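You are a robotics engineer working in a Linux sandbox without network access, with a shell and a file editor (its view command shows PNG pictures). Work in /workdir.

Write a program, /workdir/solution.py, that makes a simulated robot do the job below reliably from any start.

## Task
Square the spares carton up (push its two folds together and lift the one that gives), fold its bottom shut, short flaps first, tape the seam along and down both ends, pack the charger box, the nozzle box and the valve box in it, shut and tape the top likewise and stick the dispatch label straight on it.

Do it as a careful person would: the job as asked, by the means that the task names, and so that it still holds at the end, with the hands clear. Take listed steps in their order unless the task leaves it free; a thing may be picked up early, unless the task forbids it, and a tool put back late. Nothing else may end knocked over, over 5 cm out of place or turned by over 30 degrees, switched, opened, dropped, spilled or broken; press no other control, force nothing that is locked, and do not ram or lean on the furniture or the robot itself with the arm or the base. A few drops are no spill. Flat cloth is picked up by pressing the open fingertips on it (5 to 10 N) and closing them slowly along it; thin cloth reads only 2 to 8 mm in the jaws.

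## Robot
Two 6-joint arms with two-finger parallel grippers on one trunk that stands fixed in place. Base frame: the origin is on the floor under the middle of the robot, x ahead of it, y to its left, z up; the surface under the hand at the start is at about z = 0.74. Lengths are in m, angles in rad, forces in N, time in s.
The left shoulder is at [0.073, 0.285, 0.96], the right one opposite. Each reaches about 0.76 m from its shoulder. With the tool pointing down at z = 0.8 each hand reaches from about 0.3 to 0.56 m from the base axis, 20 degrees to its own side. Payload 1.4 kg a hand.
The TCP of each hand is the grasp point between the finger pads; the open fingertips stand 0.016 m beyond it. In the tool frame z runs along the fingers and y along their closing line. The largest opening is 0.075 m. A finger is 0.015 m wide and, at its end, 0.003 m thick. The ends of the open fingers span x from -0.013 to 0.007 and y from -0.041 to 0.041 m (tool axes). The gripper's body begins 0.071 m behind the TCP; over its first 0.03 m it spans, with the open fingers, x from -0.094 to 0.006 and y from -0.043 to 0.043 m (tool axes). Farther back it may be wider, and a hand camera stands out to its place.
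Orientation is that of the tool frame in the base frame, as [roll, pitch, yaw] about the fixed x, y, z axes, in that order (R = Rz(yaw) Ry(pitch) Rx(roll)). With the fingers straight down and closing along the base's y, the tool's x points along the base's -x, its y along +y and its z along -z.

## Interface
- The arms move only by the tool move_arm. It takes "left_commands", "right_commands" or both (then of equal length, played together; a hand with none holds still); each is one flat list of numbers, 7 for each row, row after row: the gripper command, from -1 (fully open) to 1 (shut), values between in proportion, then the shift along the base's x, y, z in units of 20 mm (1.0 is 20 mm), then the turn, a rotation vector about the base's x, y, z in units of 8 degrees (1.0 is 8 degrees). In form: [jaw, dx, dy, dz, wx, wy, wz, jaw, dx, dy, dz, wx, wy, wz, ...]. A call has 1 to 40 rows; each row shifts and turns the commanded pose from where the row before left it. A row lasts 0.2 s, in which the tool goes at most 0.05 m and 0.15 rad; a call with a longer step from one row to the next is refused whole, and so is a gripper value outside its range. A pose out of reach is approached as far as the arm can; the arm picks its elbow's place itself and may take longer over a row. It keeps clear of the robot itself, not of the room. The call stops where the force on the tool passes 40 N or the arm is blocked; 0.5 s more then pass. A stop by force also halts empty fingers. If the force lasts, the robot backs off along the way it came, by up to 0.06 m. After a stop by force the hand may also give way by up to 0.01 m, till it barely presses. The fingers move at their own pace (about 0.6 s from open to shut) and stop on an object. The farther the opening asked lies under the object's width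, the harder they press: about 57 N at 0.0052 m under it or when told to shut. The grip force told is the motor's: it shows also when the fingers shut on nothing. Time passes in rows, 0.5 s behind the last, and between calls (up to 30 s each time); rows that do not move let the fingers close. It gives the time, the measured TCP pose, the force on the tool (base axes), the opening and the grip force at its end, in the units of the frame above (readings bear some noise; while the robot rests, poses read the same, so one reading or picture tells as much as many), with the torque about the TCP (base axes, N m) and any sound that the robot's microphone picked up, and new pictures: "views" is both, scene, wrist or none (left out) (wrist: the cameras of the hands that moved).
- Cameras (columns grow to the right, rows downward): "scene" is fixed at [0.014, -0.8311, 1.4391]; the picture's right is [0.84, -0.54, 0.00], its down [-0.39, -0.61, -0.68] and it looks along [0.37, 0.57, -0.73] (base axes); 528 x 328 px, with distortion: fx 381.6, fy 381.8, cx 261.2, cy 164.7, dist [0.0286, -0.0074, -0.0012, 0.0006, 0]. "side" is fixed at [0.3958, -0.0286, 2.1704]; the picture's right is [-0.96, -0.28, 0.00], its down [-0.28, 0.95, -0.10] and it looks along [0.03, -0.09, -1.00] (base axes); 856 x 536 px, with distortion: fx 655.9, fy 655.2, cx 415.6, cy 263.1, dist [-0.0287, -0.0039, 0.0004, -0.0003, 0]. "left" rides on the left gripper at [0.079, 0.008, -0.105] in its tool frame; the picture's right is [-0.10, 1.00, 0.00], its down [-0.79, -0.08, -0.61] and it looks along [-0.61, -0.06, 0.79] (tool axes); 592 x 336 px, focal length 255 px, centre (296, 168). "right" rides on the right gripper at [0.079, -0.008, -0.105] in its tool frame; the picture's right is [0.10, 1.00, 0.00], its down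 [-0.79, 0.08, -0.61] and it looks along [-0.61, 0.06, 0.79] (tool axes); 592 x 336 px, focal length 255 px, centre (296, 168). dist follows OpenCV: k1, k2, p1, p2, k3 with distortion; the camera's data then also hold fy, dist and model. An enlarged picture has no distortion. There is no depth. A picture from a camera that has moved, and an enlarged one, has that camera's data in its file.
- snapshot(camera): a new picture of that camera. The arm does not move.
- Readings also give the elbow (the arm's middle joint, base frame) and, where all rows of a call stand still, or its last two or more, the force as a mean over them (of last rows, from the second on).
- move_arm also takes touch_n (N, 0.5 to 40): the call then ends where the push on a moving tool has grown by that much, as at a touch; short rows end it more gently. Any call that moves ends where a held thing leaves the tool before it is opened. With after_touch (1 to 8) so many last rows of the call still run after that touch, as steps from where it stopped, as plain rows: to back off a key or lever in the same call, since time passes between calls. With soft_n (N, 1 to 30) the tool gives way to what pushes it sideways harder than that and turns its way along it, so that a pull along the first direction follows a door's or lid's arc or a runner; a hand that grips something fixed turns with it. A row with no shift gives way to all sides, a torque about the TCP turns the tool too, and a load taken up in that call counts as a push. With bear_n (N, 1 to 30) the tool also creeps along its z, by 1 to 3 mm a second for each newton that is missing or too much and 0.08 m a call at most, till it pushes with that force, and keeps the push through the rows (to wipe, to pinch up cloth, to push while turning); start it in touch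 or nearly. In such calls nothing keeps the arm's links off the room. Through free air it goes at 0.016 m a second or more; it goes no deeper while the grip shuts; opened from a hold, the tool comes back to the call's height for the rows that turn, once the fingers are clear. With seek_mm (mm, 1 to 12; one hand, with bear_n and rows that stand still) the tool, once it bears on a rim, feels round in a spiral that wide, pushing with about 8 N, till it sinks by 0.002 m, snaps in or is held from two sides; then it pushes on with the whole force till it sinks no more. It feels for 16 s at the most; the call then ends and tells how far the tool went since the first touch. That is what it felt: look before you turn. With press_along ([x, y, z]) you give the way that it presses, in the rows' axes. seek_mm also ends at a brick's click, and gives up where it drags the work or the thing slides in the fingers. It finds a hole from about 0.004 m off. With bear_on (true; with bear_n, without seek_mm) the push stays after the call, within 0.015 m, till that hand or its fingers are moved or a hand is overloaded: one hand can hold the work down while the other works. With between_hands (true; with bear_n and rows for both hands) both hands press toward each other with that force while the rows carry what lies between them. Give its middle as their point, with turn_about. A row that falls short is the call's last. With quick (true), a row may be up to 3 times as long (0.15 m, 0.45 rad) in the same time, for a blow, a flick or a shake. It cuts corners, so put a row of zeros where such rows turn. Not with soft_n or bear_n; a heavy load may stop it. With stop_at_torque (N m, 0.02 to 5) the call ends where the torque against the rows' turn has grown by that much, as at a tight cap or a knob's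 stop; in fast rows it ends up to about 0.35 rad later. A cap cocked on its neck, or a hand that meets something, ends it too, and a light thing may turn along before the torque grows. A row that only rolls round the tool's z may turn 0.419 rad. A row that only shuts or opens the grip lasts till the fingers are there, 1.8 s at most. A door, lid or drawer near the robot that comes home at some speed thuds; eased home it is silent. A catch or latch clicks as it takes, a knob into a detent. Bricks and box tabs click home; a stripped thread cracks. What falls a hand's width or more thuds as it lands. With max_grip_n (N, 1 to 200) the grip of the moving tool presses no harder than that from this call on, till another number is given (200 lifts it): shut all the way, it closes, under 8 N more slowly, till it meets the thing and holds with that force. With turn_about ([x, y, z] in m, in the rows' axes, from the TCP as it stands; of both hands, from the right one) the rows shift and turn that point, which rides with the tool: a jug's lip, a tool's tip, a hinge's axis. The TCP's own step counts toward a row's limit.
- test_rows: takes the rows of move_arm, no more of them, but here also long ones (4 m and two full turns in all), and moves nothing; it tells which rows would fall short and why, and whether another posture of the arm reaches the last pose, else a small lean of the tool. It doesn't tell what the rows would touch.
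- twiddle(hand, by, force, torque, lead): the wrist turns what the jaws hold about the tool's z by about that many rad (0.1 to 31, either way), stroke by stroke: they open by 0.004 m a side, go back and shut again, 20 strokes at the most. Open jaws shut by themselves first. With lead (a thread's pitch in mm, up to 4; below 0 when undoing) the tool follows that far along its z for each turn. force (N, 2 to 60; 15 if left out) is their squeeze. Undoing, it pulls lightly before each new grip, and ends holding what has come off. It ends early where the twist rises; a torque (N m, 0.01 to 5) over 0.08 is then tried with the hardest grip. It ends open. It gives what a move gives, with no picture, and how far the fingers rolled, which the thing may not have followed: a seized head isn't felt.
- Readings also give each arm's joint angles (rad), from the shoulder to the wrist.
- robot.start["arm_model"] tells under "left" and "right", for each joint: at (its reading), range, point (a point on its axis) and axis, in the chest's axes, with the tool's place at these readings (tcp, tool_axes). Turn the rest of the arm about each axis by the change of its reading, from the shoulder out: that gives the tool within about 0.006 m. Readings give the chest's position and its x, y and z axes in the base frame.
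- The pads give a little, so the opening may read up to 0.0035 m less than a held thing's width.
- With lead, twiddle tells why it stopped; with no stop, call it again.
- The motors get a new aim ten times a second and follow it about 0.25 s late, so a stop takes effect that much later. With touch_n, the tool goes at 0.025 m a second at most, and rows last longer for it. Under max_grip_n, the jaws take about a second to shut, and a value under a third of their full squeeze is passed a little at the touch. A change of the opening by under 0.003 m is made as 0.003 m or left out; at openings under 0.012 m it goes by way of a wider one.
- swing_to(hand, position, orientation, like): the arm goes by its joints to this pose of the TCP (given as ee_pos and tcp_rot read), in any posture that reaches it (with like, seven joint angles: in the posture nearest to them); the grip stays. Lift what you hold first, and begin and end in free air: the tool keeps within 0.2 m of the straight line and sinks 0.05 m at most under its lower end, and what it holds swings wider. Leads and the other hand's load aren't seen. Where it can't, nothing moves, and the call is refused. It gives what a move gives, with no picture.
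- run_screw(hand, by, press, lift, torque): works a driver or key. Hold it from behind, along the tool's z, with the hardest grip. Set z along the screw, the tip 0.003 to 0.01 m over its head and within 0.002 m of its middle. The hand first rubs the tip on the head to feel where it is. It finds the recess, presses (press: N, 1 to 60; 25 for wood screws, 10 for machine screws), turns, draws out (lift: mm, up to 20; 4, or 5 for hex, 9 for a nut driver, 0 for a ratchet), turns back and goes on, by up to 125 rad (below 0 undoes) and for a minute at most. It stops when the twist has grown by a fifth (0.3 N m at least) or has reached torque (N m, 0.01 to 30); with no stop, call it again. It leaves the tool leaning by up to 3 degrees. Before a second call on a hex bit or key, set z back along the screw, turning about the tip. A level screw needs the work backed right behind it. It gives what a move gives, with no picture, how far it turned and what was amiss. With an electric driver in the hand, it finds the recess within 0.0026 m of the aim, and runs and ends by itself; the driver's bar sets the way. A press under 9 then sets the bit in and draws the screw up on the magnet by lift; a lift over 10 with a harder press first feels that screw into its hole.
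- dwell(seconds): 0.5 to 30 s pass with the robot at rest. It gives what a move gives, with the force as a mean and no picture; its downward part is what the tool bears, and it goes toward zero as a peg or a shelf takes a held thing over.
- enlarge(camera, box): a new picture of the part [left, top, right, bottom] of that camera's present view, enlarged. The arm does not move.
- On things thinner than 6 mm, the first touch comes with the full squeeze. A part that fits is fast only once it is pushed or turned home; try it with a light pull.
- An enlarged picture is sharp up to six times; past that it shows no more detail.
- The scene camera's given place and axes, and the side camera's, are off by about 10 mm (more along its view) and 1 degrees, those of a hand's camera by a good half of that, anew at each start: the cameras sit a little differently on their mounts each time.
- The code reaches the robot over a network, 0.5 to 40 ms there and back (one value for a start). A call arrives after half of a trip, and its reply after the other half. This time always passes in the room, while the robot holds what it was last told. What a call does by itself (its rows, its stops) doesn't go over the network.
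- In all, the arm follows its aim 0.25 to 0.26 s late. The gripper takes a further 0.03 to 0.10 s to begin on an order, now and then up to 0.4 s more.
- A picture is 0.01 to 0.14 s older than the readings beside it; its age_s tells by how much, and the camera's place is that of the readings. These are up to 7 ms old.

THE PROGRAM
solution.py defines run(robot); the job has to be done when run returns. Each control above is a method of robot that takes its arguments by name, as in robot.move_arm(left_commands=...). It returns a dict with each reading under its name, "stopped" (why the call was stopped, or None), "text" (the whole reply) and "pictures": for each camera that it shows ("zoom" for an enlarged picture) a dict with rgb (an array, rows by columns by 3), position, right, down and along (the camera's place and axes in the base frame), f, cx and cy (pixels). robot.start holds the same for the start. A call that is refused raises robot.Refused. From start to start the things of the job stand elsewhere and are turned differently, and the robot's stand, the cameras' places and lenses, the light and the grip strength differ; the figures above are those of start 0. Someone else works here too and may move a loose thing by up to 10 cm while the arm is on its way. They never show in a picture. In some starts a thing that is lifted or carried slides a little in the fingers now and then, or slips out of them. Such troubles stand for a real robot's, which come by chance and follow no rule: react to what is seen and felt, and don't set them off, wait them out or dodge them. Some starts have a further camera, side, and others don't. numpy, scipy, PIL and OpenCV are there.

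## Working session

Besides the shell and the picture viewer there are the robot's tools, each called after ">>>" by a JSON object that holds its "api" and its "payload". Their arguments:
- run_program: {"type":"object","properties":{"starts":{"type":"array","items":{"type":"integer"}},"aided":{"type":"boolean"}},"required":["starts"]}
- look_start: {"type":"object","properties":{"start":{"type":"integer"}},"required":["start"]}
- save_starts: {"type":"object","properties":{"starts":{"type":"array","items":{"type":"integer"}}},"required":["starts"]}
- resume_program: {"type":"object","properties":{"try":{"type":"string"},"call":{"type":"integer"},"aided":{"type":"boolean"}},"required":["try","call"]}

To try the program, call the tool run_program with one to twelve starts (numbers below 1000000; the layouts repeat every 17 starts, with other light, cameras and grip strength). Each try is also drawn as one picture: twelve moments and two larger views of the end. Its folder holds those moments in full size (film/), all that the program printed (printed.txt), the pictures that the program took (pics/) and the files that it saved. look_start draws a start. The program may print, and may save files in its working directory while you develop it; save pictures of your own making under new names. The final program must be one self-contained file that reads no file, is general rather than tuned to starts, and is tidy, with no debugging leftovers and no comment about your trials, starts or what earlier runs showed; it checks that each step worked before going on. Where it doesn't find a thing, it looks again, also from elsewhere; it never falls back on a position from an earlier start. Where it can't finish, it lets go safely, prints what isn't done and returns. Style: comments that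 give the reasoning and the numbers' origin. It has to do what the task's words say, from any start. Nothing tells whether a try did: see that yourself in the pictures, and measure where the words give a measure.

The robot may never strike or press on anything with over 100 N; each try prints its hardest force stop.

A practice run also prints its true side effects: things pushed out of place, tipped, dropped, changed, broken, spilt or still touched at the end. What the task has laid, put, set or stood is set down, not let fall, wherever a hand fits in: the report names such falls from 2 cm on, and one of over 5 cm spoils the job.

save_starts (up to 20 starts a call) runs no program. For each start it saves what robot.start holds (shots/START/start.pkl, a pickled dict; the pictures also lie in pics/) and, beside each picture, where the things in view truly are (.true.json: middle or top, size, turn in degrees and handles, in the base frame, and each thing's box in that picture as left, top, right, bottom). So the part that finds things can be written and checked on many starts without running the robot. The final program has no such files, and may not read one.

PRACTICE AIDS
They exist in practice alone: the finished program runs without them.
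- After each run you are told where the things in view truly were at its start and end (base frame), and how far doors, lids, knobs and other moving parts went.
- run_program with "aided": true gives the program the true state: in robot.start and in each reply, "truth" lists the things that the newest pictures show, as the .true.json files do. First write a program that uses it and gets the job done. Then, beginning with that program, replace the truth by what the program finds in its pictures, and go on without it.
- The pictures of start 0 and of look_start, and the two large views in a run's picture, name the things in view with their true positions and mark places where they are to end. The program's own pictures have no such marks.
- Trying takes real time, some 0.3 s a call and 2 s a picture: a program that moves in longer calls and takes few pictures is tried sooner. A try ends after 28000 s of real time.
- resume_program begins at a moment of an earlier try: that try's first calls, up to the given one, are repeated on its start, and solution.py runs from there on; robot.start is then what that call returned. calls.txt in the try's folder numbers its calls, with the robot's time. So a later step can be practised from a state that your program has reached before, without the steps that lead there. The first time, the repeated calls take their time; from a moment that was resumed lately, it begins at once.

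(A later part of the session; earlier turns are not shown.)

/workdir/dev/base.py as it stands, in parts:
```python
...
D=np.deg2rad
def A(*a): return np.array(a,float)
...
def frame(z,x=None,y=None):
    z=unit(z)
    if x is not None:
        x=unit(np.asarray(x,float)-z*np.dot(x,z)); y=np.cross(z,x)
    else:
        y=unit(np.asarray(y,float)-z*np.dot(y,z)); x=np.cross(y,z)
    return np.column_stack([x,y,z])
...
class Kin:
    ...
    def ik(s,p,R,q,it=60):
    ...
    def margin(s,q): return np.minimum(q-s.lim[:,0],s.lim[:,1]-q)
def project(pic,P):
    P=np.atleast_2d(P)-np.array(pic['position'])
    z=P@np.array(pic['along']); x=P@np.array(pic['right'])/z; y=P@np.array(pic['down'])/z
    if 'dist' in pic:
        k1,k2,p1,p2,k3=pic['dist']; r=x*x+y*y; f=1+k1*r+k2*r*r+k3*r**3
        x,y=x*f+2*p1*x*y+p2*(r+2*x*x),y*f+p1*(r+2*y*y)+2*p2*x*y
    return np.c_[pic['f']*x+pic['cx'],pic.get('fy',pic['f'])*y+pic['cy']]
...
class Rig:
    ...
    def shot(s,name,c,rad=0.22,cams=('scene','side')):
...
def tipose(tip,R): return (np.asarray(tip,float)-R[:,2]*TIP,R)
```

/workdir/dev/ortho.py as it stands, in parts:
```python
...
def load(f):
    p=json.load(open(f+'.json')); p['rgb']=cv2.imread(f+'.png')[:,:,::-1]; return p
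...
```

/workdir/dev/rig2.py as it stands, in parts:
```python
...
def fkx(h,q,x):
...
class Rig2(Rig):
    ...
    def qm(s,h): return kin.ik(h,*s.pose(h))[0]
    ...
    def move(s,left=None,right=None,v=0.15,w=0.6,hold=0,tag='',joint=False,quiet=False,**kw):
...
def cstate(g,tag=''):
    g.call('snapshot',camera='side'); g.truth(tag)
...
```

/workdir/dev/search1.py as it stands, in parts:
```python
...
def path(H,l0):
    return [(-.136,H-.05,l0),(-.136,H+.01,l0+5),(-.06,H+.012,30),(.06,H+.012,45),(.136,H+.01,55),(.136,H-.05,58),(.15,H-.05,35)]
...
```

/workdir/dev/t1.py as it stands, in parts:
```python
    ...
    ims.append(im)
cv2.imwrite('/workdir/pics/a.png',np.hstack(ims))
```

```bash
cd /workdir; dev/l 2
```

```text
/workdir/runs/024_start10 4
[89 136s]  l [ 0.366 -0.159  0.99 ] err [ 0  0 -5] deg [0.3 1.1 0.2] F [ 3 -4  2] w74.9 q [1.   0.5  1.3  0.48 1.64 0.07]
[92 142s]  l [ 0.327 -0.119  0.914] err [-1  1 -2] deg [ 0.  -0.1  1.1] F [-2  3  2] w74.9 q [ 1.12  0.54  2.44 -1.35  1.61 -1.42]
[94 142s] T pre c:[0.444, -0.168, 0.742] y-94 t0 bbf:1.6 lbf:1.3 bw:92.3 lw:87.7 fbf:1.2 rbf:-0.9 btf:-1.1 rw:87.7 ltf:1.2 ftf:1.1 rtf:-0.1
[95 144s]  l [ 0.327 -0.125  0.924] err [-1 -5  8] deg [-0.9 -2.7 -0.1] F [-1  1  2] w2.7 q [ 1.12  0.54  2.43 -1.37  1.59 -1.45]
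[96 148s]  l [ 0.41  -0.144  1.052] err [-2  2 -8] deg [0.9 0.5 0.8] F [-5  4 -3] w2.7 q [ 0.91  0.3   1.59  0.08  1.38 -0.88]
[98 148s] T 45 c:[0.356, -0.179, 0.846] y-85 t49 bbf:-2.2 lbf:1.3 bw:93.7 lw:86.2 fbf:1.1 rbf:-0.9 btf:-1.1 rw:86.3 ltf:1.2 ftf:1.3
[99 150s]  l [ 0.51  -0.139  1.009] err [ 3  4 -2] deg [ 0.7 -1.   0.9] F [-8  6 -3] w2.7 q [ 0.66  0.87  0.7   0.63  1.   -0.46]
[101 150s] T 90 c:[0.351, -0.2, 0.879] y-77 t86 bbf:-2.6 lbf:1.3 bw:96.8 lw:83.2 fbf:1.1 rbf:-0.9 btf:-1.1 rw:83.2 ltf:1.2 ftf:1.4
[102 151s]  l [ 0.511 -0.143  0.997] err [ 5 -1  1] deg [-0.5 -0.7  0.2] F [ 8 -4  4] w2.7 q [ 0.66  0.88  0.76  0.56  0.98 -0.45]
[103 153s]  l [ 0.51  -0.143  0.992] err [ 3  0 -4] deg [-0.1 -0.1  0.2] F [ 4 -2  2] w44.5 q [ 0.66  0.88  0.77  0.56  0.98 -0.45]
[104 154s]  l [ 0.495 -0.093  1.034] err [ -1   0 -14] deg [ 1.3  0.9 -0.6] F [ 6 -4  2] w44.5 q [ 0.6   0.72  0.86  0.7   0.93 -0.52]
[106 154s] T end c:[0.35, -0.193, 0.876] y-77 t90 lbf:1.3 bbf:0.3 lw:79.0 fbf:1.1 bw:101.0 rbf:-0.9 ltf:1.2 rw:79.0 btf:-0.9 ftf:2.0
```

View /workdir/pics/sheet.png

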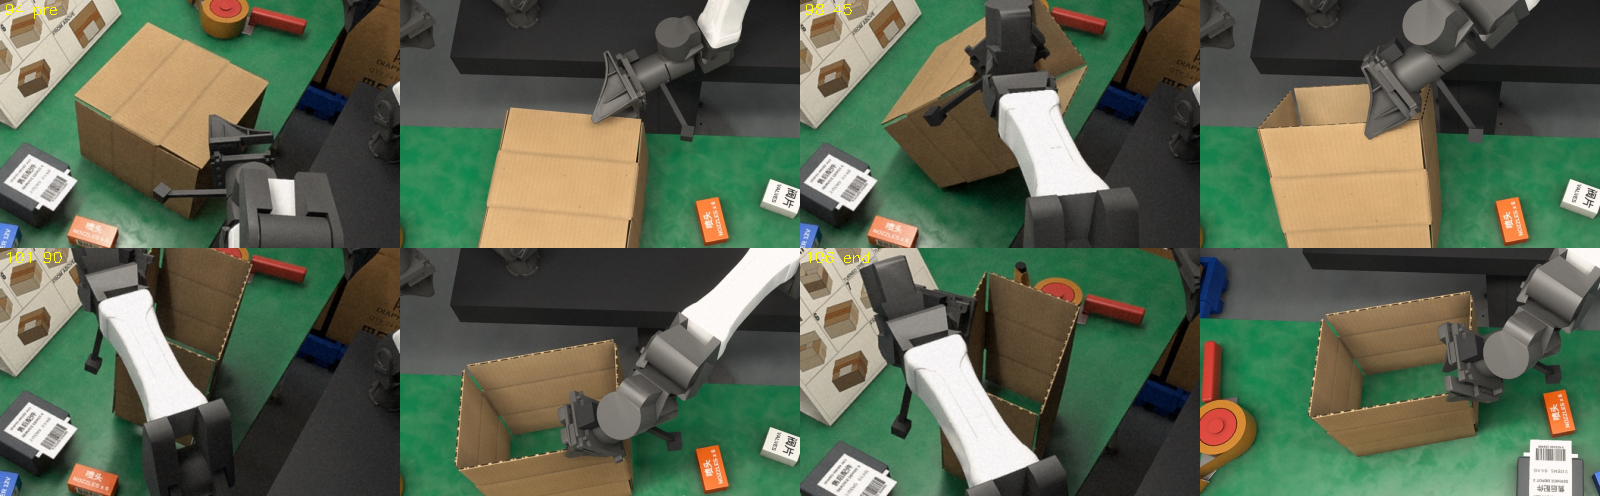

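```bash
cd /workdir
cat >> dev/rig2.py <<'E'
def axes(yaw):
    u=A(np.cos(D(yaw)),np.sin(D(yaw)),0); return u,np.cross(Z,u)
def foldR(h,yaw,lean=30,fwd=10):
    u,w=axes(yaw); i=u if h=='left' else -u
    return frame(-Z+i*np.tan(D(lean))+w*np.tan(D(fwd)),x=-i)
def shortpt(h,c,yaw,hz,phi,r,dw=0,off=0.008):
    u,w=axes(yaw); i=u if h=='left' else -u; a=D(phi)
    return A(c[0],c[1],hz)-i*0.1218+w*dw+r*(Z*np.cos(a)+i*np.sin(a))+off*(Z*np.sin(a)-i*np.cos(a))
E
cat > solution.py <<'E'
import sys; sys.path.insert(0,'/workdir/dev')
from rig2 import *
def run(robot):
    g=Rig2(robot,10,'/workdir/runs/024_start10/state_106.pkl')
    c=A(.437,-.19); yaw=-77; hz=.924; H=('left','right')
    R={h:foldR(h,yaw,30,15) for h in H}
    def P(h,phi,r=0.07): return (*tipose(shortpt(h,c,yaw,hz,phi,r),R[h]),1)
    g.move(left=(g.des['left'][0]+A(-.02,.08,.02),None,1),quiet=True)
    g.move(**{h:(P(h,-30)[0]+Z*0.03,R[h],1) for h in H},joint=True)
    g.move(**{h:P(h,-30) for h in H})
    g.shot('pre',A(*c,.95))
    for a,b in((0,30),(40,60),(70,90),(100,120),(130,145)):
        g.move(**{h:[P(h,p) for p in range(a,b+1,10)] for h in H},v=0.06)
        g.shot(str(b),A(*c,.95))
    g.move(**{h:(g.des[h][0]+Z*0.06,None) for h in H},v=0.06); cstate(g)
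    g.move(**{h:(g.des[h][0]+Z*0.07-R[h][:,2]*0.03,None) for h in H},v=0.1)
    g.shot('end',A(*c,.95))
E
```

```text
(no output)
```

>>> {"api": "resume_program", "payload": {"try": "runs/024_start10", "call": 106, "aided": true}}

```text
start 10: the program ran to its end; ended at 173 s after 25 calls; force stops 0; side effects: none; picture: runs/025_start10/film.png
truly, at the start (base frame, m): spares carton middle [0.445, -0.135, 0.742], turned -90.0 degrees; charger box middle [0.581, 0.213, 0.76], turned -68.0 degrees; spares carton inside top [0.4, -0.135, 0.828], turned -90.0 degrees; nozzle box middle [0.454, 0.089, 0.756], turned -167.0 degrees; valve box middle [0.403, 0.227, 0.758], turned -20.0 degrees; dispatch label middle [0.58, 0.07, 0.815], turned -90.0 degrees; spares carton front bottom flap middle [0.351, -0.135, 0.742], turned to 0.0 degrees (shut 90.0, open 0.0); spares carton left bottom flap middle [0.355, -0.1, 0.749], turned to 0.0 degrees (shut 90.0, open 0.0); spares carton back bottom flap middle [0.351, -0.305, 0.752], turned to 0.0 degrees (shut 90.0, open 0.0); spares carton left wall middle [0.445, -0.1, 0.749], turned to 2.0 degrees (shut 90.0, open 0.0); spares carton back wall middle [0.445, -0.305, 0.752], turned to 178.0 degrees (shut 90.0, open 0.0); spares carton front top flap middle [0.539, -0.135, 0.742], turned to 0.0 degrees (shut 90.0, open 0.0); spares carton left top flap middle [0.535, -0.1, 0.749], turned to 0.0 degrees (shut 90.0, open 0.0); spares carton back top flap middle [0.539, -0.305, 0.752], turned to 0.0 degrees (shut 90.0, open 0.0); label feeder middle [0.606, 0.07, 0.777], turned -90.0 degrees; red tape gun middle [0.479, -0.576, 0.769], turned 10.0 degrees
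truly, at the end (base frame, m): spares carton middle [0.377, -0.222, 0.876], turned -59.0 degrees; charger box middle [0.581, 0.213, 0.76], turned -68.0 degrees; spares carton inside top [0.452, -0.177, 0.921], turned -59.0 degrees; nozzle box middle [0.454, 0.089, 0.756], turned -167.0 degrees; valve box middle [0.403, 0.227, 0.758], turned -20.0 degrees; dispatch label middle [0.58, 0.07, 0.815], turned -90.0 degrees; spares carton left bottom flap middle [0.402, -0.125, 0.966], turned to 1.5 degrees (shut 90.0, open 0.0); spares carton front bottom flap middle [0.377, -0.222, 0.97], turned to 0.5 degrees (shut 90.0, open 0.0); spares carton left wall middle [0.402, -0.124, 0.876], turned to 53.7 degrees (shut 90.0, open 0.0); spares carton right bottom flap middle [0.525, -0.335, 0.966], turned to -0.9 degrees (shut 90.0, open 0.0); spares carton back bottom flap middle [0.549, -0.236, 0.97], turned to 0.3 degrees (shut 90.0, open 0.0); spares carton right wall middle [0.525, -0.334, 0.876], turned to 53.7 degrees (shut 90.0, open 0.0); spares carton back wall middle [0.55, -0.236, 0.876], turned to 126.3 degrees (shut 90.0, open 0.0); spares carton front top flap middle [0.377, -0.222, 0.783], turned to -0.1 degrees (shut 90.0, open 0.0); spares carton left top flap middle [0.402, -0.125, 0.787], turned to 1.2 degrees (shut 90.0, open 0.0); spares carton right top flap middle [0.525, -0.335, 0.787], turned to -1.3 degrees (shut 90.0, open 0.0)
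truly, parts that move: spares carton front bottom flap turns from 90 (shut) to 0 (open) degrees: 0 at the start, -2.1 to 1.3 on the way, 0.5 at the end; spares carton left bottom flap turns from 90 (shut) to 0 (open) degrees: 0 at the start, 0 to 6 on the way, 1.5 at the end; spares carton back bottom flap turns from 90 (shut) to 0 (open) degrees: 0 at the start, -7.1 to 1.6 on the way, 0.3 at the end; spares carton left wall turns from 90 (shut) to 0 (open) degrees: 2 at the start, 2 to 88.3 on the way, 53.7 at the end; spares carton back wall turns from 90 (shut) to 0 (open) degrees: 178 at the start, 91.7 to 178 on the way, 126.3 at the end; spares carton front top flap turns from 90 (shut) to 0 (open) degrees: 0 at the start, -10.1 to 2.2 on the way, -0.1 at the end; spares carton left top flap turns from 90 (shut) to 0 (open) degrees: 0 at the start, 0 to 1.2 on the way, 1.2 at the end; spares carton back top flap turns from 90 (shut) to 0 (open) degrees: 0 at the start, -1.2 to 0 on the way, -0.9 at the end
```

```bash
cd /workdir; dev/l 2
```

```text
/workdir/runs/025_start10 7
[107 156s] WARN {'right J4', 'right J6'}
[108 160s] TEXT ['right hand out of reach, approached as far as the arm can: row 17 (row 17: joint 4 at its end (1 is at the shoulder); short by 0.006 m and 0.052 rad)']
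[108 160s]  l [ 0.415 -0.024  1.017] err [20  0 -7] deg [-6.6  4.4 -0.5] F [ 3 -2  0] w0.0 q [ 0.71  0.39  1.26  0.86  1.33 -0.64]
[108 160s]  r [ 0.392 -0.401  1.026] err [-81 -43   1] deg [ -4.2  17.  -37. ] F [-4  1 -2] w0.0 q [-0.38  0.29  1.3   1.52  1.17 -1.52]
[108 160s] WARN {'right J6'}
[109 160s]  l [ 0.411 -0.022  0.986] err [16  2 -8] deg [-5.8  5.  -0.4] F [ 3 -2  1] w0.0 q [ 0.72  0.38  1.4   0.76  1.33 -0.64]
[109 160s]  r [ 0.373 -0.393  0.991] err [-99 -36  -4] deg [ -3.8  23.  -35.9] F [ 4 -2  1] w0.0 q [-0.38  0.29  1.45  1.49  1.17 -1.53]
[111 160s] T pre c:[0.35, -0.193, 0.876] y-77 t90 lbf:1.3 lw:79.0 rbf:-0.9 rw:79.0 fbf:1.1 bbf:0.3 ltf:1.2 bw:101.0 rtf:-0.1 ftf:2.0
[111 160s] WARN {'right J6'}
[112 163s]  l [ 0.431 -0.088  1.004] err [20  4  2] deg [-7.2  3.6  1. ] F [-6  7 -3] w0.0 q [ 0.8   0.63  0.96  0.89  1.4  -0.55]
[112 163s]  r [ 0.362 -0.328  1.003] err [-94 -38   1] deg [ -4.8  18.8 -31.7] F [ 4 -2  3] w0.0 q [-0.18  0.11  1.6   1.39  1.17 -1.41]
[114 163s] T 30 c:[0.347, -0.203, 0.882] y-76 t89 lbf:3.7 rbf:-0.9 lw:73.1 fbf:1.2 rw:73.1 bbf:0.3 bw:106.9 ltf:1.2 rtf:-0.1 ftf:1.4
[115 165s]  l [ 0.44  -0.115  0.988] err [23  5  8] deg [-7.4  3.   1.5] F [-5  8 -3] w0.0 q [ 0.83  0.74  0.83  0.89  1.42 -0.52]
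[115 165s]  r [ 0.353 -0.302  0.98 ] err [-97 -40   1] deg [ -5.1  19.3 -31.9] F [ 4 -3  3] w0.0 q [-0.1   0.06  1.75  1.27  1.17 -1.31]
[117 165s] T 60 c:[0.352, -0.208, 0.877] y-71 t90 lbf:6.0 fbf:-1.3 lw:58.1 rbf:-0.9 bbf:0.3 rw:58.1 bw:121.9 ltf:1.2 ftf:-0.8 rtf:-0.1
[118 166s]  l [ 0.452 -0.128  0.968] err [32  4 22] deg [-9.1  0.7  2. ] F [0 5 5] w0.0 q [ 0.84  0.76  0.9   0.75  1.44 -0.5 ]
[118 166s]  r [ 0.348 -0.29   0.954] err [-99 -41   8] deg [ -5.3  18.6 -32.2] F [ 0 -4  8] w0.0 q [-0.05  0.03  1.89  1.13  1.18 -1.26]
[120 166s] T 90 c:[0.368, -0.21, 0.876] y-70 t90 lbf:6.0 fbf:-2.1 lw:49.8 rbf:-0.9 bbf:0.3 rw:49.8 ftf:-2.7 bw:130.2 ltf:1.2 rtf:-0.4
[121 168s]  l [ 0.471 -0.123  0.959] err [52  4 49] deg [-11.8  -3.    3.6] F [4 4 9] w0.0 q [ 0.81  0.72  1.06  0.56  1.46 -0.51]
[121 168s]  r [ 0.359 -0.285  0.933] err [-89 -30  23] deg [ -1.5  15.2 -29.9] F [-5 -1 16] w0.0 q [-0.07  0.02  1.98  0.99  1.12 -1.31]
[123 168s] T 120 c:[0.382, -0.206, 0.875] y-70 t90 lbf:5.4 fbf:-1.6 lw:50.2 rbf:-0.9 bbf:0.3 rw:50.2 ftf:-9.8 bw:129.8 ltf:1.2 rtf:-4.8
[124 170s]  l [ 0.481 -0.121  0.952] err [65 -6 63] deg [-14.7  -5.8   3.3] F [ 4  3 11] w0.0 q [ 0.79  0.67  1.2   0.4   1.45 -0.52]
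[124 170s]  r [ 0.362 -0.284  0.918] err [-89 -16  29] deg [  2.2  15.4 -27.1] F [-8  0 18] w0.0 q [-0.1   0.06  2.02  0.95  1.04 -1.38]
[126 170s] T 145 c:[0.387, -0.205, 0.875] y-70 t90 lbf:4.9 fbf:-1.2 lw:50.4 ftf:-10.1 bbf:0.3 rw:50.4 rbf:-0.9 ltf:1.2 bw:129.6 rtf:-6.8
[127 171s]  l [ 0.441 -0.113  0.964] err [25  1 15] deg [-9.1  2.8  0. ] F [-6  6 -2] w0.0 q [ 0.82  0.69  1.03  0.72  1.39 -0.53]
[127 171s]  r [ 0.359 -0.302  0.952] err [-92 -35   3] deg [ -3.9  17.2 -30.2] F [-2  1 -2] w0.0 q [-0.11  0.06  1.86  1.14  1.15 -1.35]
[128 171s] T  c:[0.378, -0.223, 0.877] y-59 t90 lbf:1.8 fbf:0.5 lw:53.1 bbf:0.3 rbf:-0.9 ltf:1.2 rw:53.1 ftf:-0.2 bw:126.9 rtf:-1.3
[129 173s] TEXT ['right hand out of reach, approached as far as the arm can: row 5 (row 5: joint 4 at its end (1 is at the shoulder); short by 0.004 m and 0.0 rad)']
[129 173s]  l [ 0.43  -0.103  1.055] err [24 -1 11] deg [-9.2  2.9 -0.3] F [-3  3 -2] w0.0 q [ 0.81  0.79  0.47  1.18  1.38 -0.54]
[129 173s]  r [ 0.352 -0.317  1.04 ] err [-95 -34  -4] deg [ -4.   17.8 -30.9] F [-3  2 -2] w0.0 q [-0.16  0.08  1.49  1.51  1.15 -1.4 ]
[131 173s] T end c:[0.377, -0.222, 0.876] y-59 t90 lbf:1.5 fbf:0.5 lw:53.7 rbf:-0.9 bbf:0.3 rw:53.7 bw:126.3 ftf:-0.1 ltf:1.2 rtf:-1.3
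```

View /workdir/pics/sheet.png

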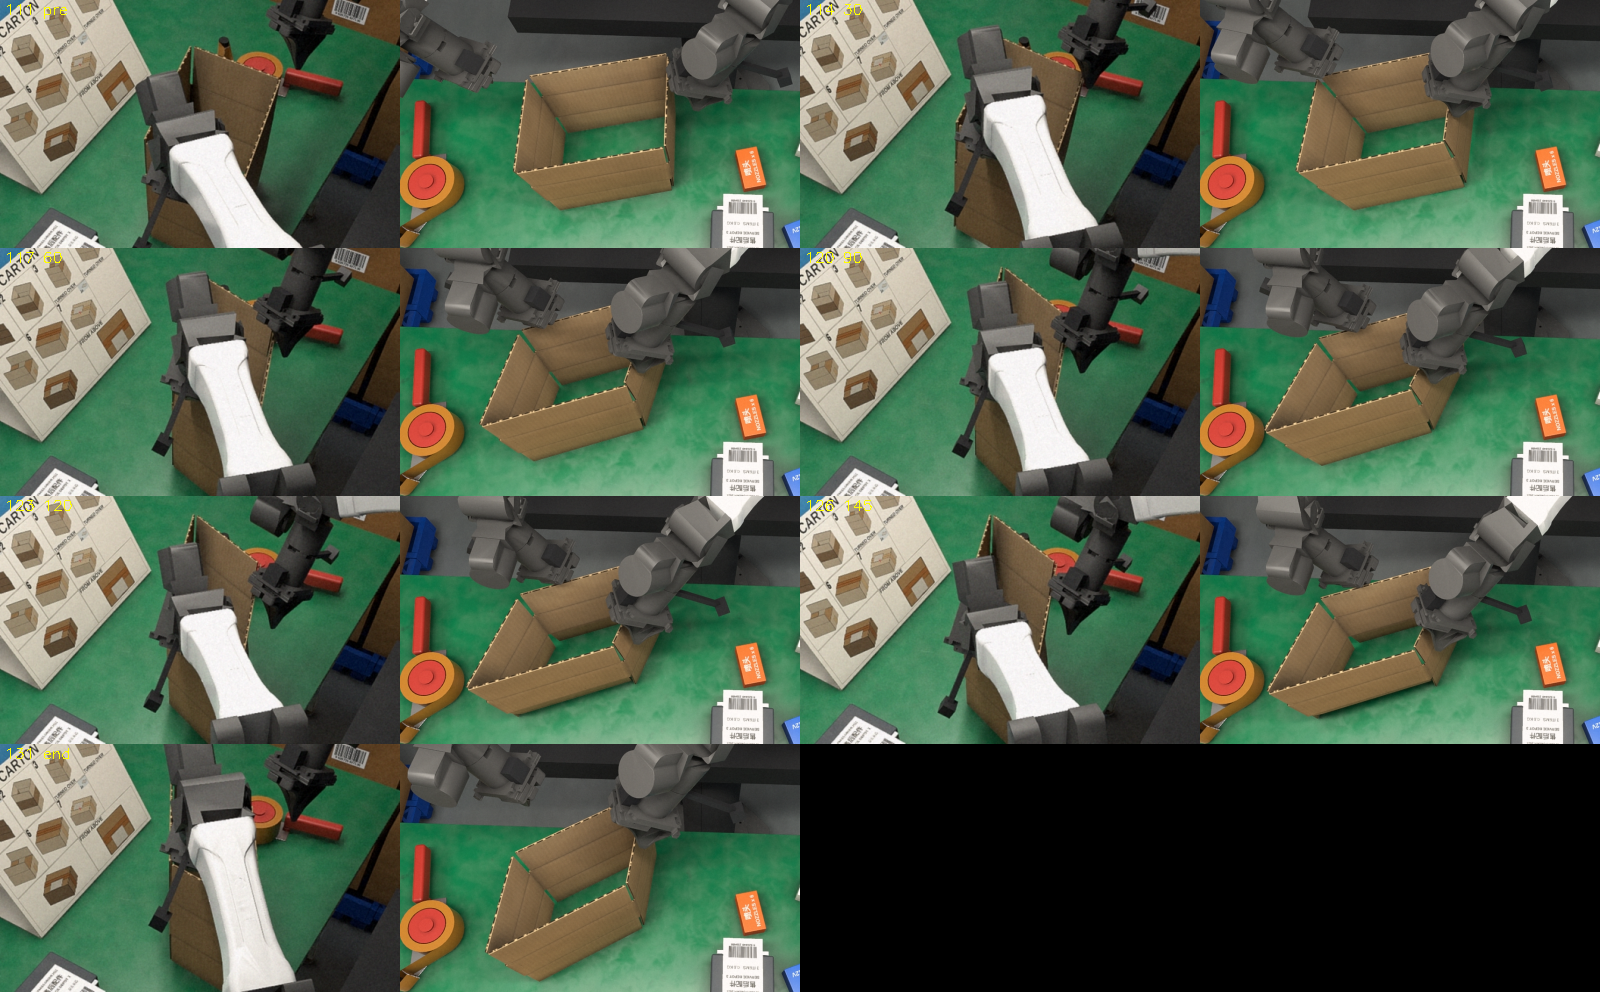

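```bash
cd /workdir; cat dev/ortho.py; cat > dev/survey.py <<'E'
import sys; sys.path.insert(0,'/workdir/dev')
from base import *
S=400
def ortho(pic,z=0.74):
    xs=np.arange(0.9,0.1,-1/S); ys=np.arange(0.4,-0.85,-1/S); YY,XX=np.meshgrid(ys,xs)
    uv=project(pic,np.c_[XX.ravel(),YY.ravel(),np.full(XX.size,z)]).astype(np.float32).reshape(*XX.shape,2)
    return cv2.remap(np.asarray(pic['rgb']),uv[...,0],uv[...,1],cv2.INTER_LINEAR)
def px(x,y): return int((0.4-y)*S),int((0.9-x)*S)
ims=[]
for s in range(17):
    st=pickle.load(open(f'shots/{s}/start.pkl','rb')); im=ortho(st['pictures']['side'])[:,:,::-1].copy()
    for x in np.arange(.2,.85,.1): cv2.line(im,px(x,.4),px(x,-.85),(255,255,255) if abs(x-.3)<.01 or abs(x-.6)<.01 else (130,130,130),1)
    for y in np.arange(-.8,.4,.2): cv2.line(im,px(.1,y),px(.9,y),(255,255,255) if abs(y)<.01 else (130,130,130),1)
    cv2.putText(im,str(s),(4,24),0,0.9,(0,255,255),2); ims.append(im)
ims.append(ims[0]*0)
cv2.imwrite('pics/a.png',np.vstack([np.hstack(ims[i:i+3]) for i in range(0,18,3)]))
E
python3 dev/survey.py
```

```text
import sys; sys.path.insert(0,'/workdir/dev')
from base import *
def load(f):
    p=json.load(open(f+'.json')); p['rgb']=cv2.imread(f+'.png')[:,:,::-1]; return p
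def ortho(pic,o,u,v,ext,res=0.0005):
    a=np.arange(ext[0],ext[1],res); b=np.arange(ext[2],ext[3],res)
    P=np.array(o)+a[None,:,None]*np.array(u)+b[:,None,None]*np.array(v)
    uv=project(pic,P.reshape(-1,3)).reshape(len(b),len(a),2).astype(np.float32)
    im=cv2.remap(np.ascontiguousarray(pic['rgb']),uv[...,0],uv[...,1],cv2.INTER_CUBIC)
    return im
def grid(im,ext,res,step=0.02):
    im=im.copy()
    for x in np.arange(np.ceil(ext[0]/step)*step,ext[1],step):
        c=int(round((x-ext[0])/res)); im[::4,min(c,im.shape[1]-1)]=255; cv2.putText(im,'%d'%round(x*1000),(c+1,10),0,0.35,(255,255,0),1)
    for y in np.arange(np.ceil(ext[2]/step)*step,ext[3],step):
        c=int(round((y-ext[2])/res)); im[min(c,im.shape[0]-1),::4]=255; cv2.putText(im,'%d'%round(y*1000),(1,c-1),0,0.35,(255,255,0),1)
    return im
```

View /workdir/pics/a.png

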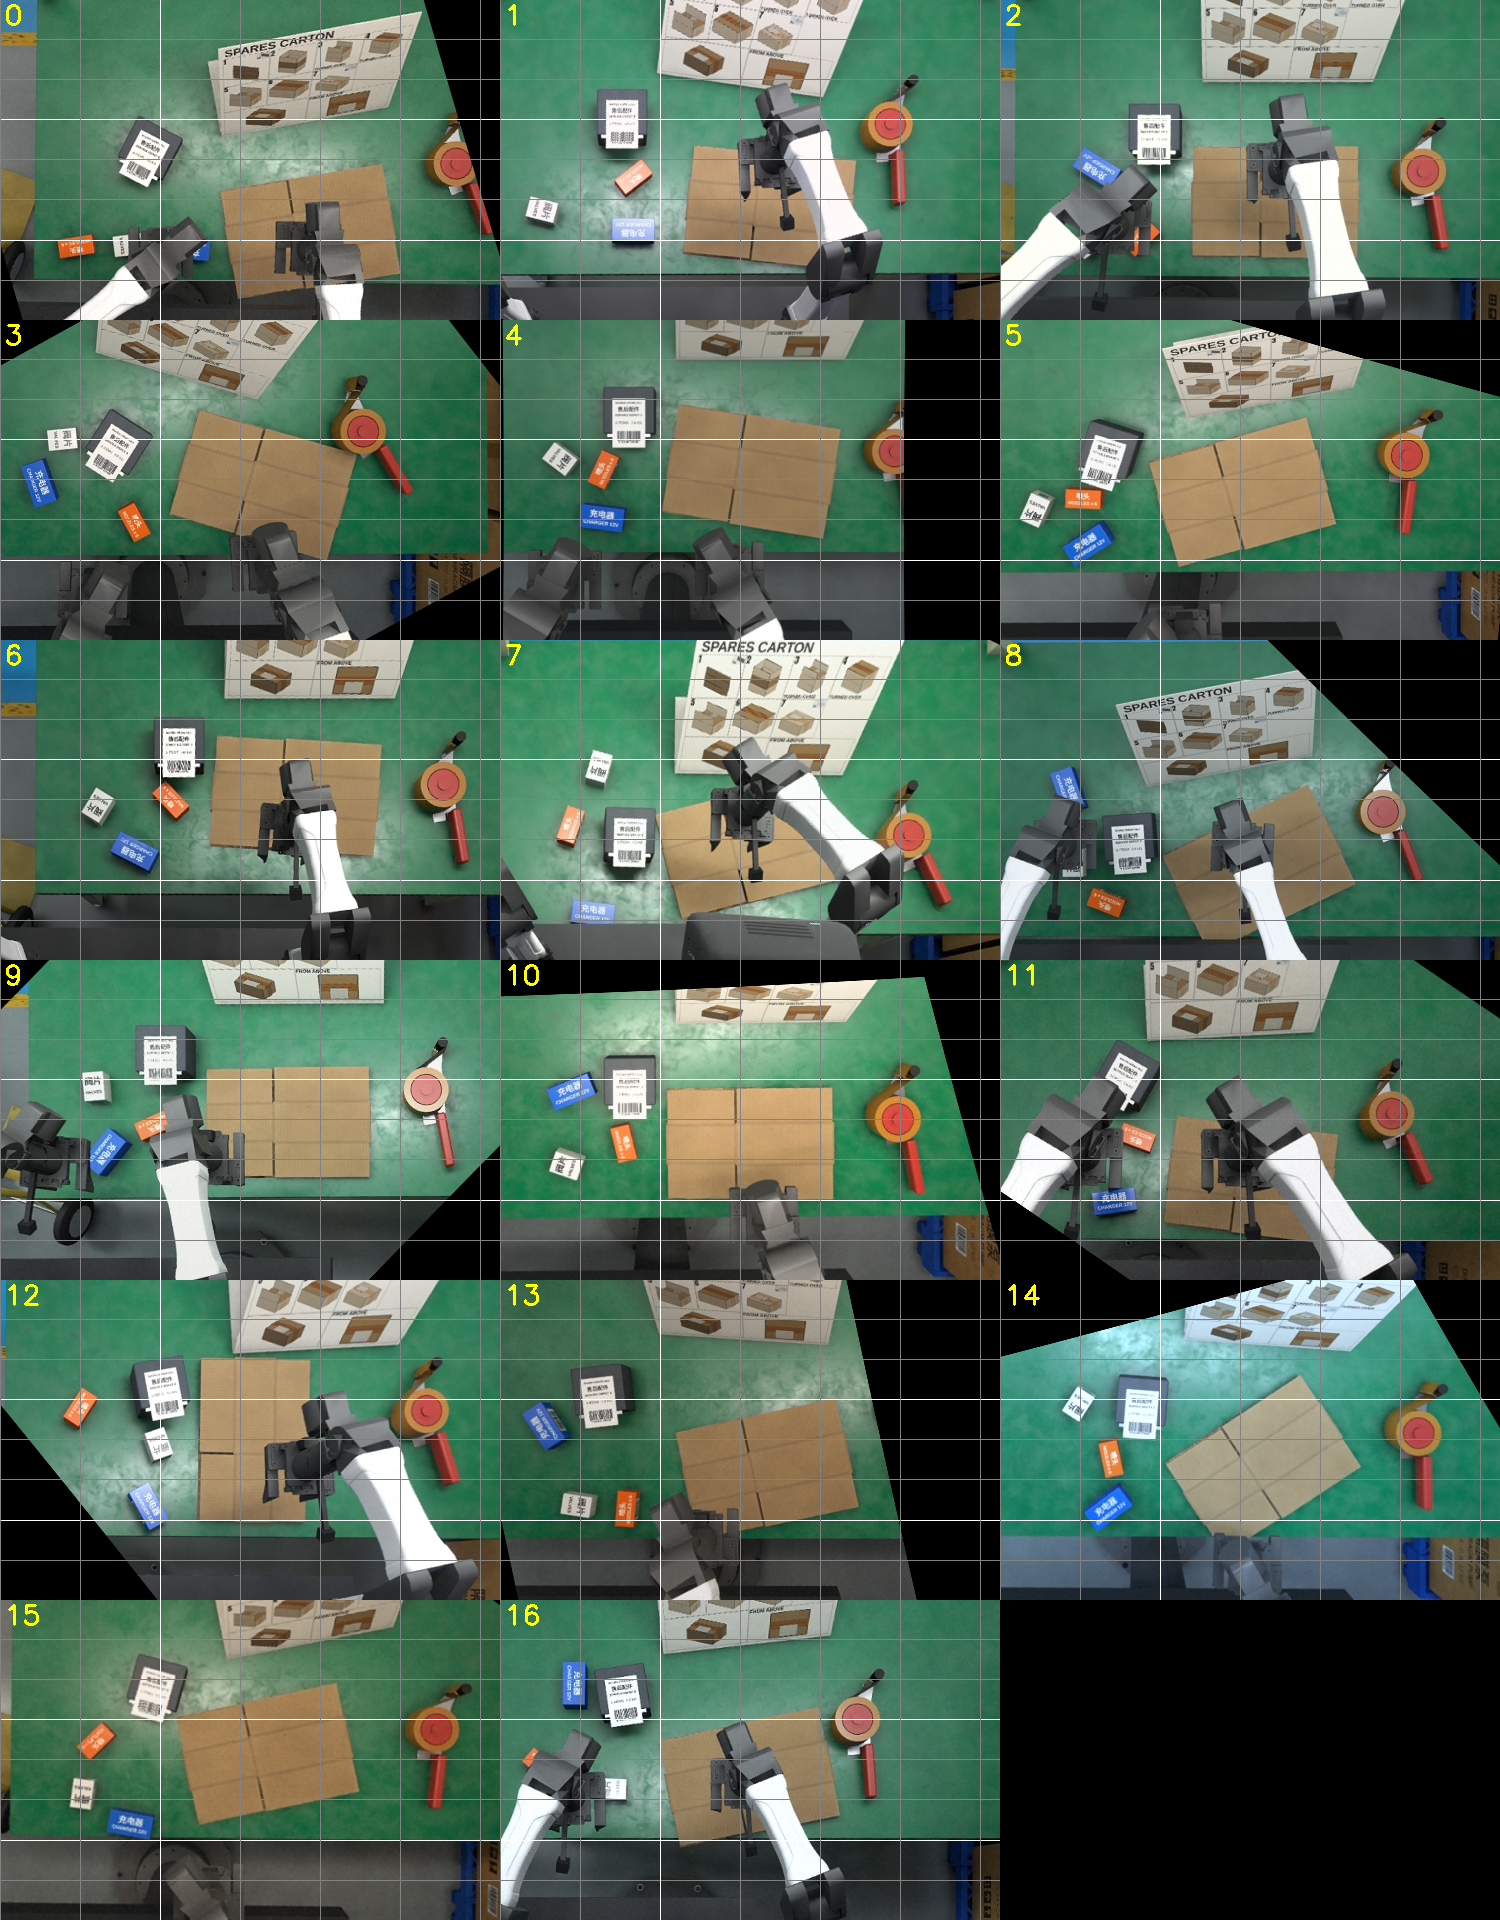

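```bash
cd /workdir; cat > dev/dry.py <<'E'
"""dry run of solution.py: no robot, only the planner's warnings"""
import sys,os; sys.path.insert(0,'/workdir/dev'); sys.path.insert(0,'/workdir')
import rig2,base
from rig2 import *
os.makedirs('/tmp/dry',exist_ok=True); os.chdir('/tmp/dry')
st=pickle.load(open('/workdir/shots/10/start.pkl','rb'))
class Fake:
    start=st
def call(s,name,**kw):
    s.n+=1; r=dict(s.r); r['text']=''; r['stopped']=None; s.r=s.last=r; return r
base.Rig.call=call; base.Rig.save=rig2.Rig2.save=lambda s:None
base.Rig.shot=lambda *a,**k:None; base.Rig.truth=lambda *a,**k:None
base.Rig.log=lambda s,*a: print(s.n,*a) if a[0] in('WARN','DRY') else None
rig2.Rig2.show=lambda s,h,tag='': print(s.n,tag,h[0],s.des[h][0],np.round(s.qd[h],2)) if len(sys.argv)>1 else None
rig2.Rig2.true=lambda s,h: s.des[h] if s.des else fkx(h,s.qm(h),s.cal[h])
rig2.Rig2.trim=lambda *a:None
import solution; solution.run(Fake()); print('dry ok')
E
cat > dev/geom.py <<'E'
from rig2 import *
def hand(open_=0.0):
    P=[]
    for z in np.linspace(0.016,-0.071,10):
        d=0.016-z; th=0.003+min(d*0.30,0.022)
        for x in np.linspace(-0.013-d*0.93,0.007,2+int(d/0.015)):
            for sg in(1,-1): P.append((x,sg*(open_/2+th),z))
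    for z in(-.071,-.101):
        for x in np.linspace(-.094,.006,5):
            for y in np.linspace(-.05,.05,5): P.append((x,y,z))
    for z in np.linspace(-.11,-.2,6):
        for a in np.linspace(0,6.28,9)[:-1]: P.append((-.044+.034*np.cos(a),.034*np.sin(a),z))
    for x in np.linspace(-.01,.07,9):
        for z in(-.105,-.12): P.append((x,0,z))
    for x in(.07,.104):
        for y in(-.02,.02):
            for z in(-.095,-.13): P.append((x,y,z))
    return np.array(P)
def boxdist(P,c,B,half):
    q=np.abs((P-c)@B)-half
    return np.linalg.norm(np.maximum(q,0),axis=1)+np.minimum(q.max(1),0)
def cloud(p,R,open_=0.0,_c={}):
    if open_ not in _c: _c[open_]=hand(open_)
    return p+_c[open_]@R.T
def mind(a,b):
    from scipy.spatial import cKDTree
    return cKDTree(a).query(b)[0].min()
def jm(h,p,R):
    q,sl=kin.ik(h,p,R); m=np.r_[kin.margin(q),sl*10]; m[4]-=0.25; return m
E
cat > dev/search4.py <<'E'
import sys; sys.path.insert(0,'/workdir/dev')
from geom import *
def fR(h,yaw,lean,fwd,psi):
    u,w=axes(yaw); i=u if h=='left' else -u
    return frame(-Z+i*np.tan(D(lean))+w*np.tan(D(fwd)),x=-i*np.cos(D(psi))-w*np.sin(D(psi)))
yaw=-78; u,w=axes(yaw); B=np.column_stack([u,w,Z])
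for h in('left','right'):
  o=[]
  for lean in(15,25,35,45):
    for fwd in(0,10,20,30):
      for psi in range(-30,121,15):
        R=fR(h,yaw,lean,fwd,psi); m=9; cl=9; mid=9; i=u if h=='left' else -u
        for c in((.38,-.19),(.45,-.19)):
          for hz in(.924,.837):
            for phi,r in((-25,.07),(0,.07),(45,.07),(90,.06),(135,.05)):
                p,_=tipose(shortpt(h,c,yaw,hz,phi,r),R); m=min(m,jm(h,p,R).min())
                if hz>.9 and c[0]<.4:
                    P=cloud(p,R)
                    for sg in(1,-1): cl=min(cl,boxdist(P,A(*c,hz)+w*sg*.087,B,A(.12,.002,.091)).min())
                    mid=min(mid,-((P-A(*c,0))@i).max())
        o.append((round(min(m/10,cl,mid),3),lean,fwd,psi,round(m,2),round(cl,3),round(mid,3)))
  o.sort(reverse=True)
  for x in o[:8]: print(h,[float(v) for v in x])
E
python3 dev/search4.py
```

```text
left [0.035, 45.0, 0.0, 0.0, 0.44, 0.035, 0.053]
left [0.025, 45.0, 10.0, 15.0, 0.55, 0.025, 0.048]
left [0.019, 35.0, 10.0, 15.0, 0.19, 0.021, 0.025]
left [0.016, 45.0, 30.0, 75.0, 0.79, 0.016, 0.059]
left [0.016, 45.0, 20.0, 60.0, 0.77, 0.016, 0.058]
left [0.014, 45.0, 30.0, 60.0, 0.82, 0.014, 0.058]
left [0.014, 45.0, 20.0, 45.0, 0.72, 0.014, 0.055]
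left [0.013, 45.0, 10.0, 0.0, 0.63, 0.013, 0.053]
right [0.008, 25.0, 20.0, 60.0, 0.08, 0.01, 0.021]
right [0.007, 35.0, 30.0, 60.0, 0.2, 0.007, 0.045]
right [0.007, 25.0, 20.0, 45.0, 0.12, 0.009, 0.007]
right [0.003, 35.0, 30.0, 75.0, 0.17, 0.003, 0.059]
right [0.003, 25.0, 30.0, 45.0, 0.42, 0.004, 0.003]
right [0.003, 25.0, 20.0, 90.0, 0.03, 0.003, 0.051]
right [0.002, 25.0, 30.0, 90.0, 0.35, 0.002, 0.048]
right [0.002, 25.0, 20.0, 75.0, 0.05, 0.002, 0.041]
```

```bash
cd /workdir; cat >> dev/rig2.py <<'E'
def fR(h,yaw,lean,fwd,psi):
    u,w=axes(yaw); i=u if h=='left' else -u
    return frame(-Z+i*np.tan(D(lean))+w*np.tan(D(fwd)),x=-i*np.cos(D(psi))-w*np.sin(D(psi)))
E
cat > solution.py <<'E'
import sys; sys.path.insert(0,'/workdir/dev')
from rig2 import *
def run(robot):
    g=Rig2(robot,10,'/workdir/runs/024_start10/state_106.pkl')
    c=A(.437,-.191); yaw=-77; hz=.924; H=('left','right')
    R={'left':fR('left',yaw,42,5,10),'right':fR('right',yaw,30,25,60)}
    def P(h,phi):
        r=np.interp(phi,(45,135),(.07,.05)); dw=np.interp(phi,(45,90),(.02,.005))*(1 if h=='right' else -1)
        return (*tipose(shortpt(h,c,yaw,hz,phi,r,dw),R[h]),1)
    g.move(left=(g.des['left'][0]+A(-.02,.08,.02),None,1),quiet=True)
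    g.move(**{h:(P(h,-35)[0]+Z*0.02,R[h],1) for h in H},joint=True)
    g.move(**{h:P(h,-35) for h in H})
    g.shot('pre',A(*c,.95))
    for a,b in((0,30),(40,60),(70,90),(100,120),(130,145)):
        g.move(**{h:[P(h,p) for p in range(a,b+1,10)] for h in H},v=0.06)
        g.shot(str(b),A(*c,.95))
    g.move(**{h:[P(h,p) for p in (120,100,80,60)] for h in H},v=0.06); cstate(g)
    g.move(**{h:(g.des[h][0]-R[h][:,2]*0.06,None) for h in H},v=0.1)
    g.shot('end',A(*c,.95))
E
python3 dev/dry.py
```

```text
dry ok
```

>>> {"api": "resume_program", "payload": {"try": "runs/024_start10", "call": 106, "aided": true}}

```text
start 10: the program ran to its end; ended at 171 s after 25 calls; force stops 0; side effects: none; picture: runs/026_start10/film.png
truly, at the start (base frame, m): spares carton middle [0.445, -0.135, 0.742], turned -90.0 degrees; charger box middle [0.581, 0.213, 0.76], turned -68.0 degrees; spares carton inside top [0.4, -0.135, 0.828], turned -90.0 degrees; nozzle box middle [0.454, 0.089, 0.756], turned -167.0 degrees; valve box middle [0.403, 0.227, 0.758], turned -20.0 degrees; dispatch label middle [0.58, 0.07, 0.815], turned -90.0 degrees; spares carton front bottom flap middle [0.351, -0.135, 0.742], turned to 0.0 degrees (shut 90.0, open 0.0); spares carton left bottom flap middle [0.355, -0.1, 0.749], turned to 0.0 degrees (shut 90.0, open 0.0); spares carton back bottom flap middle [0.351, -0.305, 0.752], turned to 0.0 degrees (shut 90.0, open 0.0); spares carton left wall middle [0.445, -0.1, 0.749], turned to 2.0 degrees (shut 90.0, open 0.0); spares carton back wall middle [0.445, -0.305, 0.752], turned to 178.0 degrees (shut 90.0, open 0.0); spares carton front top flap middle [0.539, -0.135, 0.742], turned to 0.0 degrees (shut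 90.0, open 0.0); spares carton left top flap middle [0.535, -0.1, 0.749], turned to 0.0 degrees (shut 90.0, open 0.0); spares carton back top flap middle [0.539, -0.305, 0.752], turned to 0.0 degrees (shut 90.0, open 0.0); label feeder middle [0.606, 0.07, 0.777], turned -90.0 degrees; red tape gun middle [0.479, -0.576, 0.769], turned 10.0 degrees
truly, at the end (base frame, m): spares carton middle [0.348, -0.236, 0.876], turned -64.0 degrees; charger box middle [0.581, 0.213, 0.76], turned -68.0 degrees; spares carton inside top [0.427, -0.198, 0.921], turned -64.0 degrees; nozzle box middle [0.454, 0.089, 0.756], turned -167.0 degrees; valve box middle [0.403, 0.227, 0.758], turned -20.0 degrees; dispatch label middle [0.58, 0.07, 0.815], turned -90.0 degrees; spares carton right bottom flap middle [0.467, -0.277, 0.946], turned to 58.7 degrees (shut 90.0, open 0.0); spares carton left bottom flap middle [0.389, -0.124, 0.948], turned to 54.8 degrees (shut 90.0, open 0.0); spares carton front bottom flap middle [0.347, -0.236, 0.97], turned to -1.4 degrees (shut 90.0, open 0.0); spares carton back bottom flap middle [0.509, -0.167, 0.97], turned to -1.4 degrees (shut 90.0, open 0.0); spares carton left wall middle [0.376, -0.092, 0.876], turned to 87.3 degrees (shut 90.0, open 0.0); spares carton right wall middle [0.481, -0.311, 0.876], turned to 87.3 degrees (shut 90.0, open 0.0); spares carton back wall middle [0.508, -0.167, 0.876], turned to 92.7 degrees (shut 90.0, open 0.0); spares carton left top flap middle [0.376, -0.092, 0.787], turned to 1.2 degrees (shut 90.0, open 0.0); spares carton right top flap middle [0.481, -0.311, 0.787], turned to -0.1 degrees (shut 90.0, open 0.0); spares carton front top flap middle [0.35, -0.235, 0.783], turned to 1.6 degrees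 (shut 90.0, open 0.0)
truly, parts that move: spares carton front bottom flap turns from 90 (shut) to 0 (open) degrees: 0 at the start, -4.6 to 1.1 on the way, -1.4 at the end; spares carton left bottom flap turns from 90 (shut) to 0 (open) degrees: 0 at the start, 0 to 108.5 on the way, 54.8 at the end; spares carton back bottom flap turns from 90 (shut) to 0 (open) degrees: 0 at the start, -6.5 to 0.3 on the way, -1.4 at the end; spares carton left wall turns from 90 (shut) to 0 (open) degrees: 2 at the start, 2 to 87.8 on the way, 87.3 at the end; spares carton back wall turns from 90 (shut) to 0 (open) degrees: 178 at the start, 92.2 to 178 on the way, 92.7 at the end; spares carton front top flap turns from 90 (shut) to 0 (open) degrees: 0 at the start, 0 to 2 on the way, 1.6 at the end; spares carton left top flap turns from 90 (shut) to 0 (open) degrees: 0 at the start, 0 to 1.2 on the way, 1.2 at the end; spares carton back top flap turns from 90 (shut) to 0 (open) degrees: 0 at the start, -0.9 to 3.9 on the way, 1.7 at the end
```

```bash
cd /workdir; dev/l 2 170
```

```text
/workdir/runs/026_start10 7
[108 159s]  l [ 0.375 -0.021  0.999] err [ -1   1 -10] deg [0.8 1.2 0.1] F [ 4 -2  1] w0.0 q [ 0.69  0.24  1.56  0.66  1.19 -0.36]
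[108 159s]  r [ 0.493 -0.35   1.009] err [ 3  9 -1] deg [1.1 0.7 1.5] F [-6  2 -3] w0.0 q [-0.28  0.67  0.87  1.48  0.93 -0.93]
[109 160s]  l [ 0.372 -0.017  0.977] err [ -5   4 -11] deg [1.8 1.8 0.7] F [ 3 -1  1] w0.0 q [ 0.7   0.24  1.64  0.6   1.2  -0.35]
[109 160s]  r [ 0.492 -0.349  0.984] err [ 2 10 -6] deg [2.1 2.  2.3] F [ 7 -3  3] w0.0 q [-0.28  0.68  0.97  1.42  0.92 -0.95]
[111 160s] T pre c:[0.35, -0.193, 0.876] y-77 t90 rbf:-0.9 lbf:1.3 rw:79.0 lw:79.0 bbf:0.3 fbf:1.1 bw:101.0 rtf:-0.1 ltf:1.2 btf:-0.9
[112 162s]  l [ 0.387 -0.073  0.988] err [ -6  21 -12] deg [4.4 2.6 1.8] F [-5  8 -2] w0.0 q [ 0.78  0.47  1.27  0.76  1.28 -0.27]
[112 162s]  r [ 0.484 -0.294  0.998] err [11 -8 -3] deg [-1.3 -0.6  0.3] F [ 5 -6  3] w0.0 q [-0.14  0.48  1.21  1.2   0.99 -0.74]
[114 162s] T 30 c:[0.341, -0.208, 0.876] y-67 t90 rbf:11.6 lbf:11.5 lw:80.5 rw:80.5 bbf:0.3 fbf:0.3 bw:99.5 ltf:1.2 rtf:-0.1 btf:-0.3
[115 164s]  l [ 0.397 -0.091  0.972] err [-6 27 -4] deg [4.8 2.7 2.6] F [-5 11  1] w0.0 q [ 0.8   0.55  1.2   0.75  1.31 -0.25]
[115 164s]  r [ 0.481 -0.276  0.989] err [ 19 -13  12] deg [-2.  -4.4 -0.3] F [ 4 -7  7] w0.0 q [-0.1   0.37  1.41  1.    1.01 -0.68]
[117 164s] T 60 c:[0.341, -0.215, 0.876] y-64 t90 rbf:30.8 lbf:31.7 lw:79.7 rw:79.7 bbf:-3.7 fbf:-3.9 bw:100.3 ltf:1.2 rtf:-0.1 btf:1.7
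[118 165s]  l [ 0.407 -0.105  0.958] err [-7 16 14] deg [2.1 1.8 1.1] F [-3  6  9] w0.0 q [ 0.8   0.59  1.21  0.65  1.27 -0.26]
[118 165s]  r [ 0.476 -0.264  0.969] err [25 -5 24] deg [-0.6 -6.8  0.3] F [ 2 -5  9] w0.0 q [-0.08  0.31  1.58  0.84  0.99 -0.66]
[120 165s] T 90 c:[0.347, -0.225, 0.876] y-64 t90 rbf:59.7 lbf:52.7 lw:84.0 rw:84.0 bbf:-6.5 fbf:-4.6 bw:96.0 ltf:1.2 rtf:-0.1 btf:3.3
[121 166s]  l [ 0.417 -0.117  0.936] err [ 4 -4 20] deg [-2.4 -1.4 -0.4] F [ 1 -2  5] w0.0 q [ 0.79  0.58  1.36  0.42  1.24 -0.28]
[121 166s]  r [ 0.472 -0.261  0.932] err [19  7 15] deg [ 1.6 -4.7  2. ] F [0 0 5] w0.0 q [-0.09  0.36  1.66  0.77  0.94 -0.69]
[123 166s] T 120 c:[0.352, -0.235, 0.876] y-64 t90 rbf:101.7 lbf:90.2 rw:87.8 lw:87.8 bbf:-1.4 bw:92.2 fbf:-1.5 rtf:-0.1 ltf:1.2 btf:3.9
[124 167s]  l [ 0.419 -0.118  0.921] err [  9 -18  18] deg [-4.4 -2.8 -1.5] F [ 5 -5  4] w0.0 q [ 0.79  0.58  1.45  0.3   1.22 -0.29]
[124 167s]  r [ 0.466 -0.262  0.916] err [ 9 17 12] deg [ 3.9 -2.1  2.7] F [0 2 5] w0.0 q [-0.1   0.4   1.67  0.78  0.9  -0.72]
[126 167s] T 145 c:[0.35, -0.236, 0.876] y-64 t90 rbf:113.8 lbf:108.5 rw:87.8 lw:87.8 bw:92.2 bbf:-1.4 fbf:-1.5 rtf:-0.1 ltf:1.2 btf:2.9
[127 170s]  l [ 0.403 -0.115  0.962] err [  0   3 -15] deg [1.7 1.2 0.7] F [ 1  1 -2] w0.0 q [ 0.82  0.6   1.19  0.65  1.28 -0.26]
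[127 170s]  r [ 0.467 -0.253  0.979] err [4 9 2] deg [ 1.2 -0.6  2.1] F [-4  2 -2] w0.0 q [-0.06  0.38  1.43  1.03  0.96 -0.68]
[128 170s] T  c:[0.348, -0.236, 0.876] y-64 t90 lbf:56.7 rbf:62.1 lw:87.3 bbf:-1.4 rw:87.3 fbf:-1.4 bw:92.7 ltf:1.2 rtf:-0.1 btf:1.7
[129 171s]  l [ 0.389 -0.08   1.014] err [-1  0 -6] deg [ 0.4  0.7 -0.2] F [ 3 -4  2] w0.0 q [ 0.78  0.44  1.24  0.75  1.24 -0.3 ]
[129 171s]  r [ 0.453 -0.286  1.023] err [ 6  8 -2] deg [1.3 0.1 1.7] F [-1  1 -1] w0.0 q [-0.15  0.38  1.26  1.28  0.94 -0.78]
[131 171s] T end c:[0.348, -0.236, 0.876] y-64 t90 rbf:58.7 lbf:54.8 fbf:-1.4 bbf:-1.4 lw:87.3 rw:87.3 bw:92.7 ltf:1.2 rtf:-0.1 ftf:1.6
```

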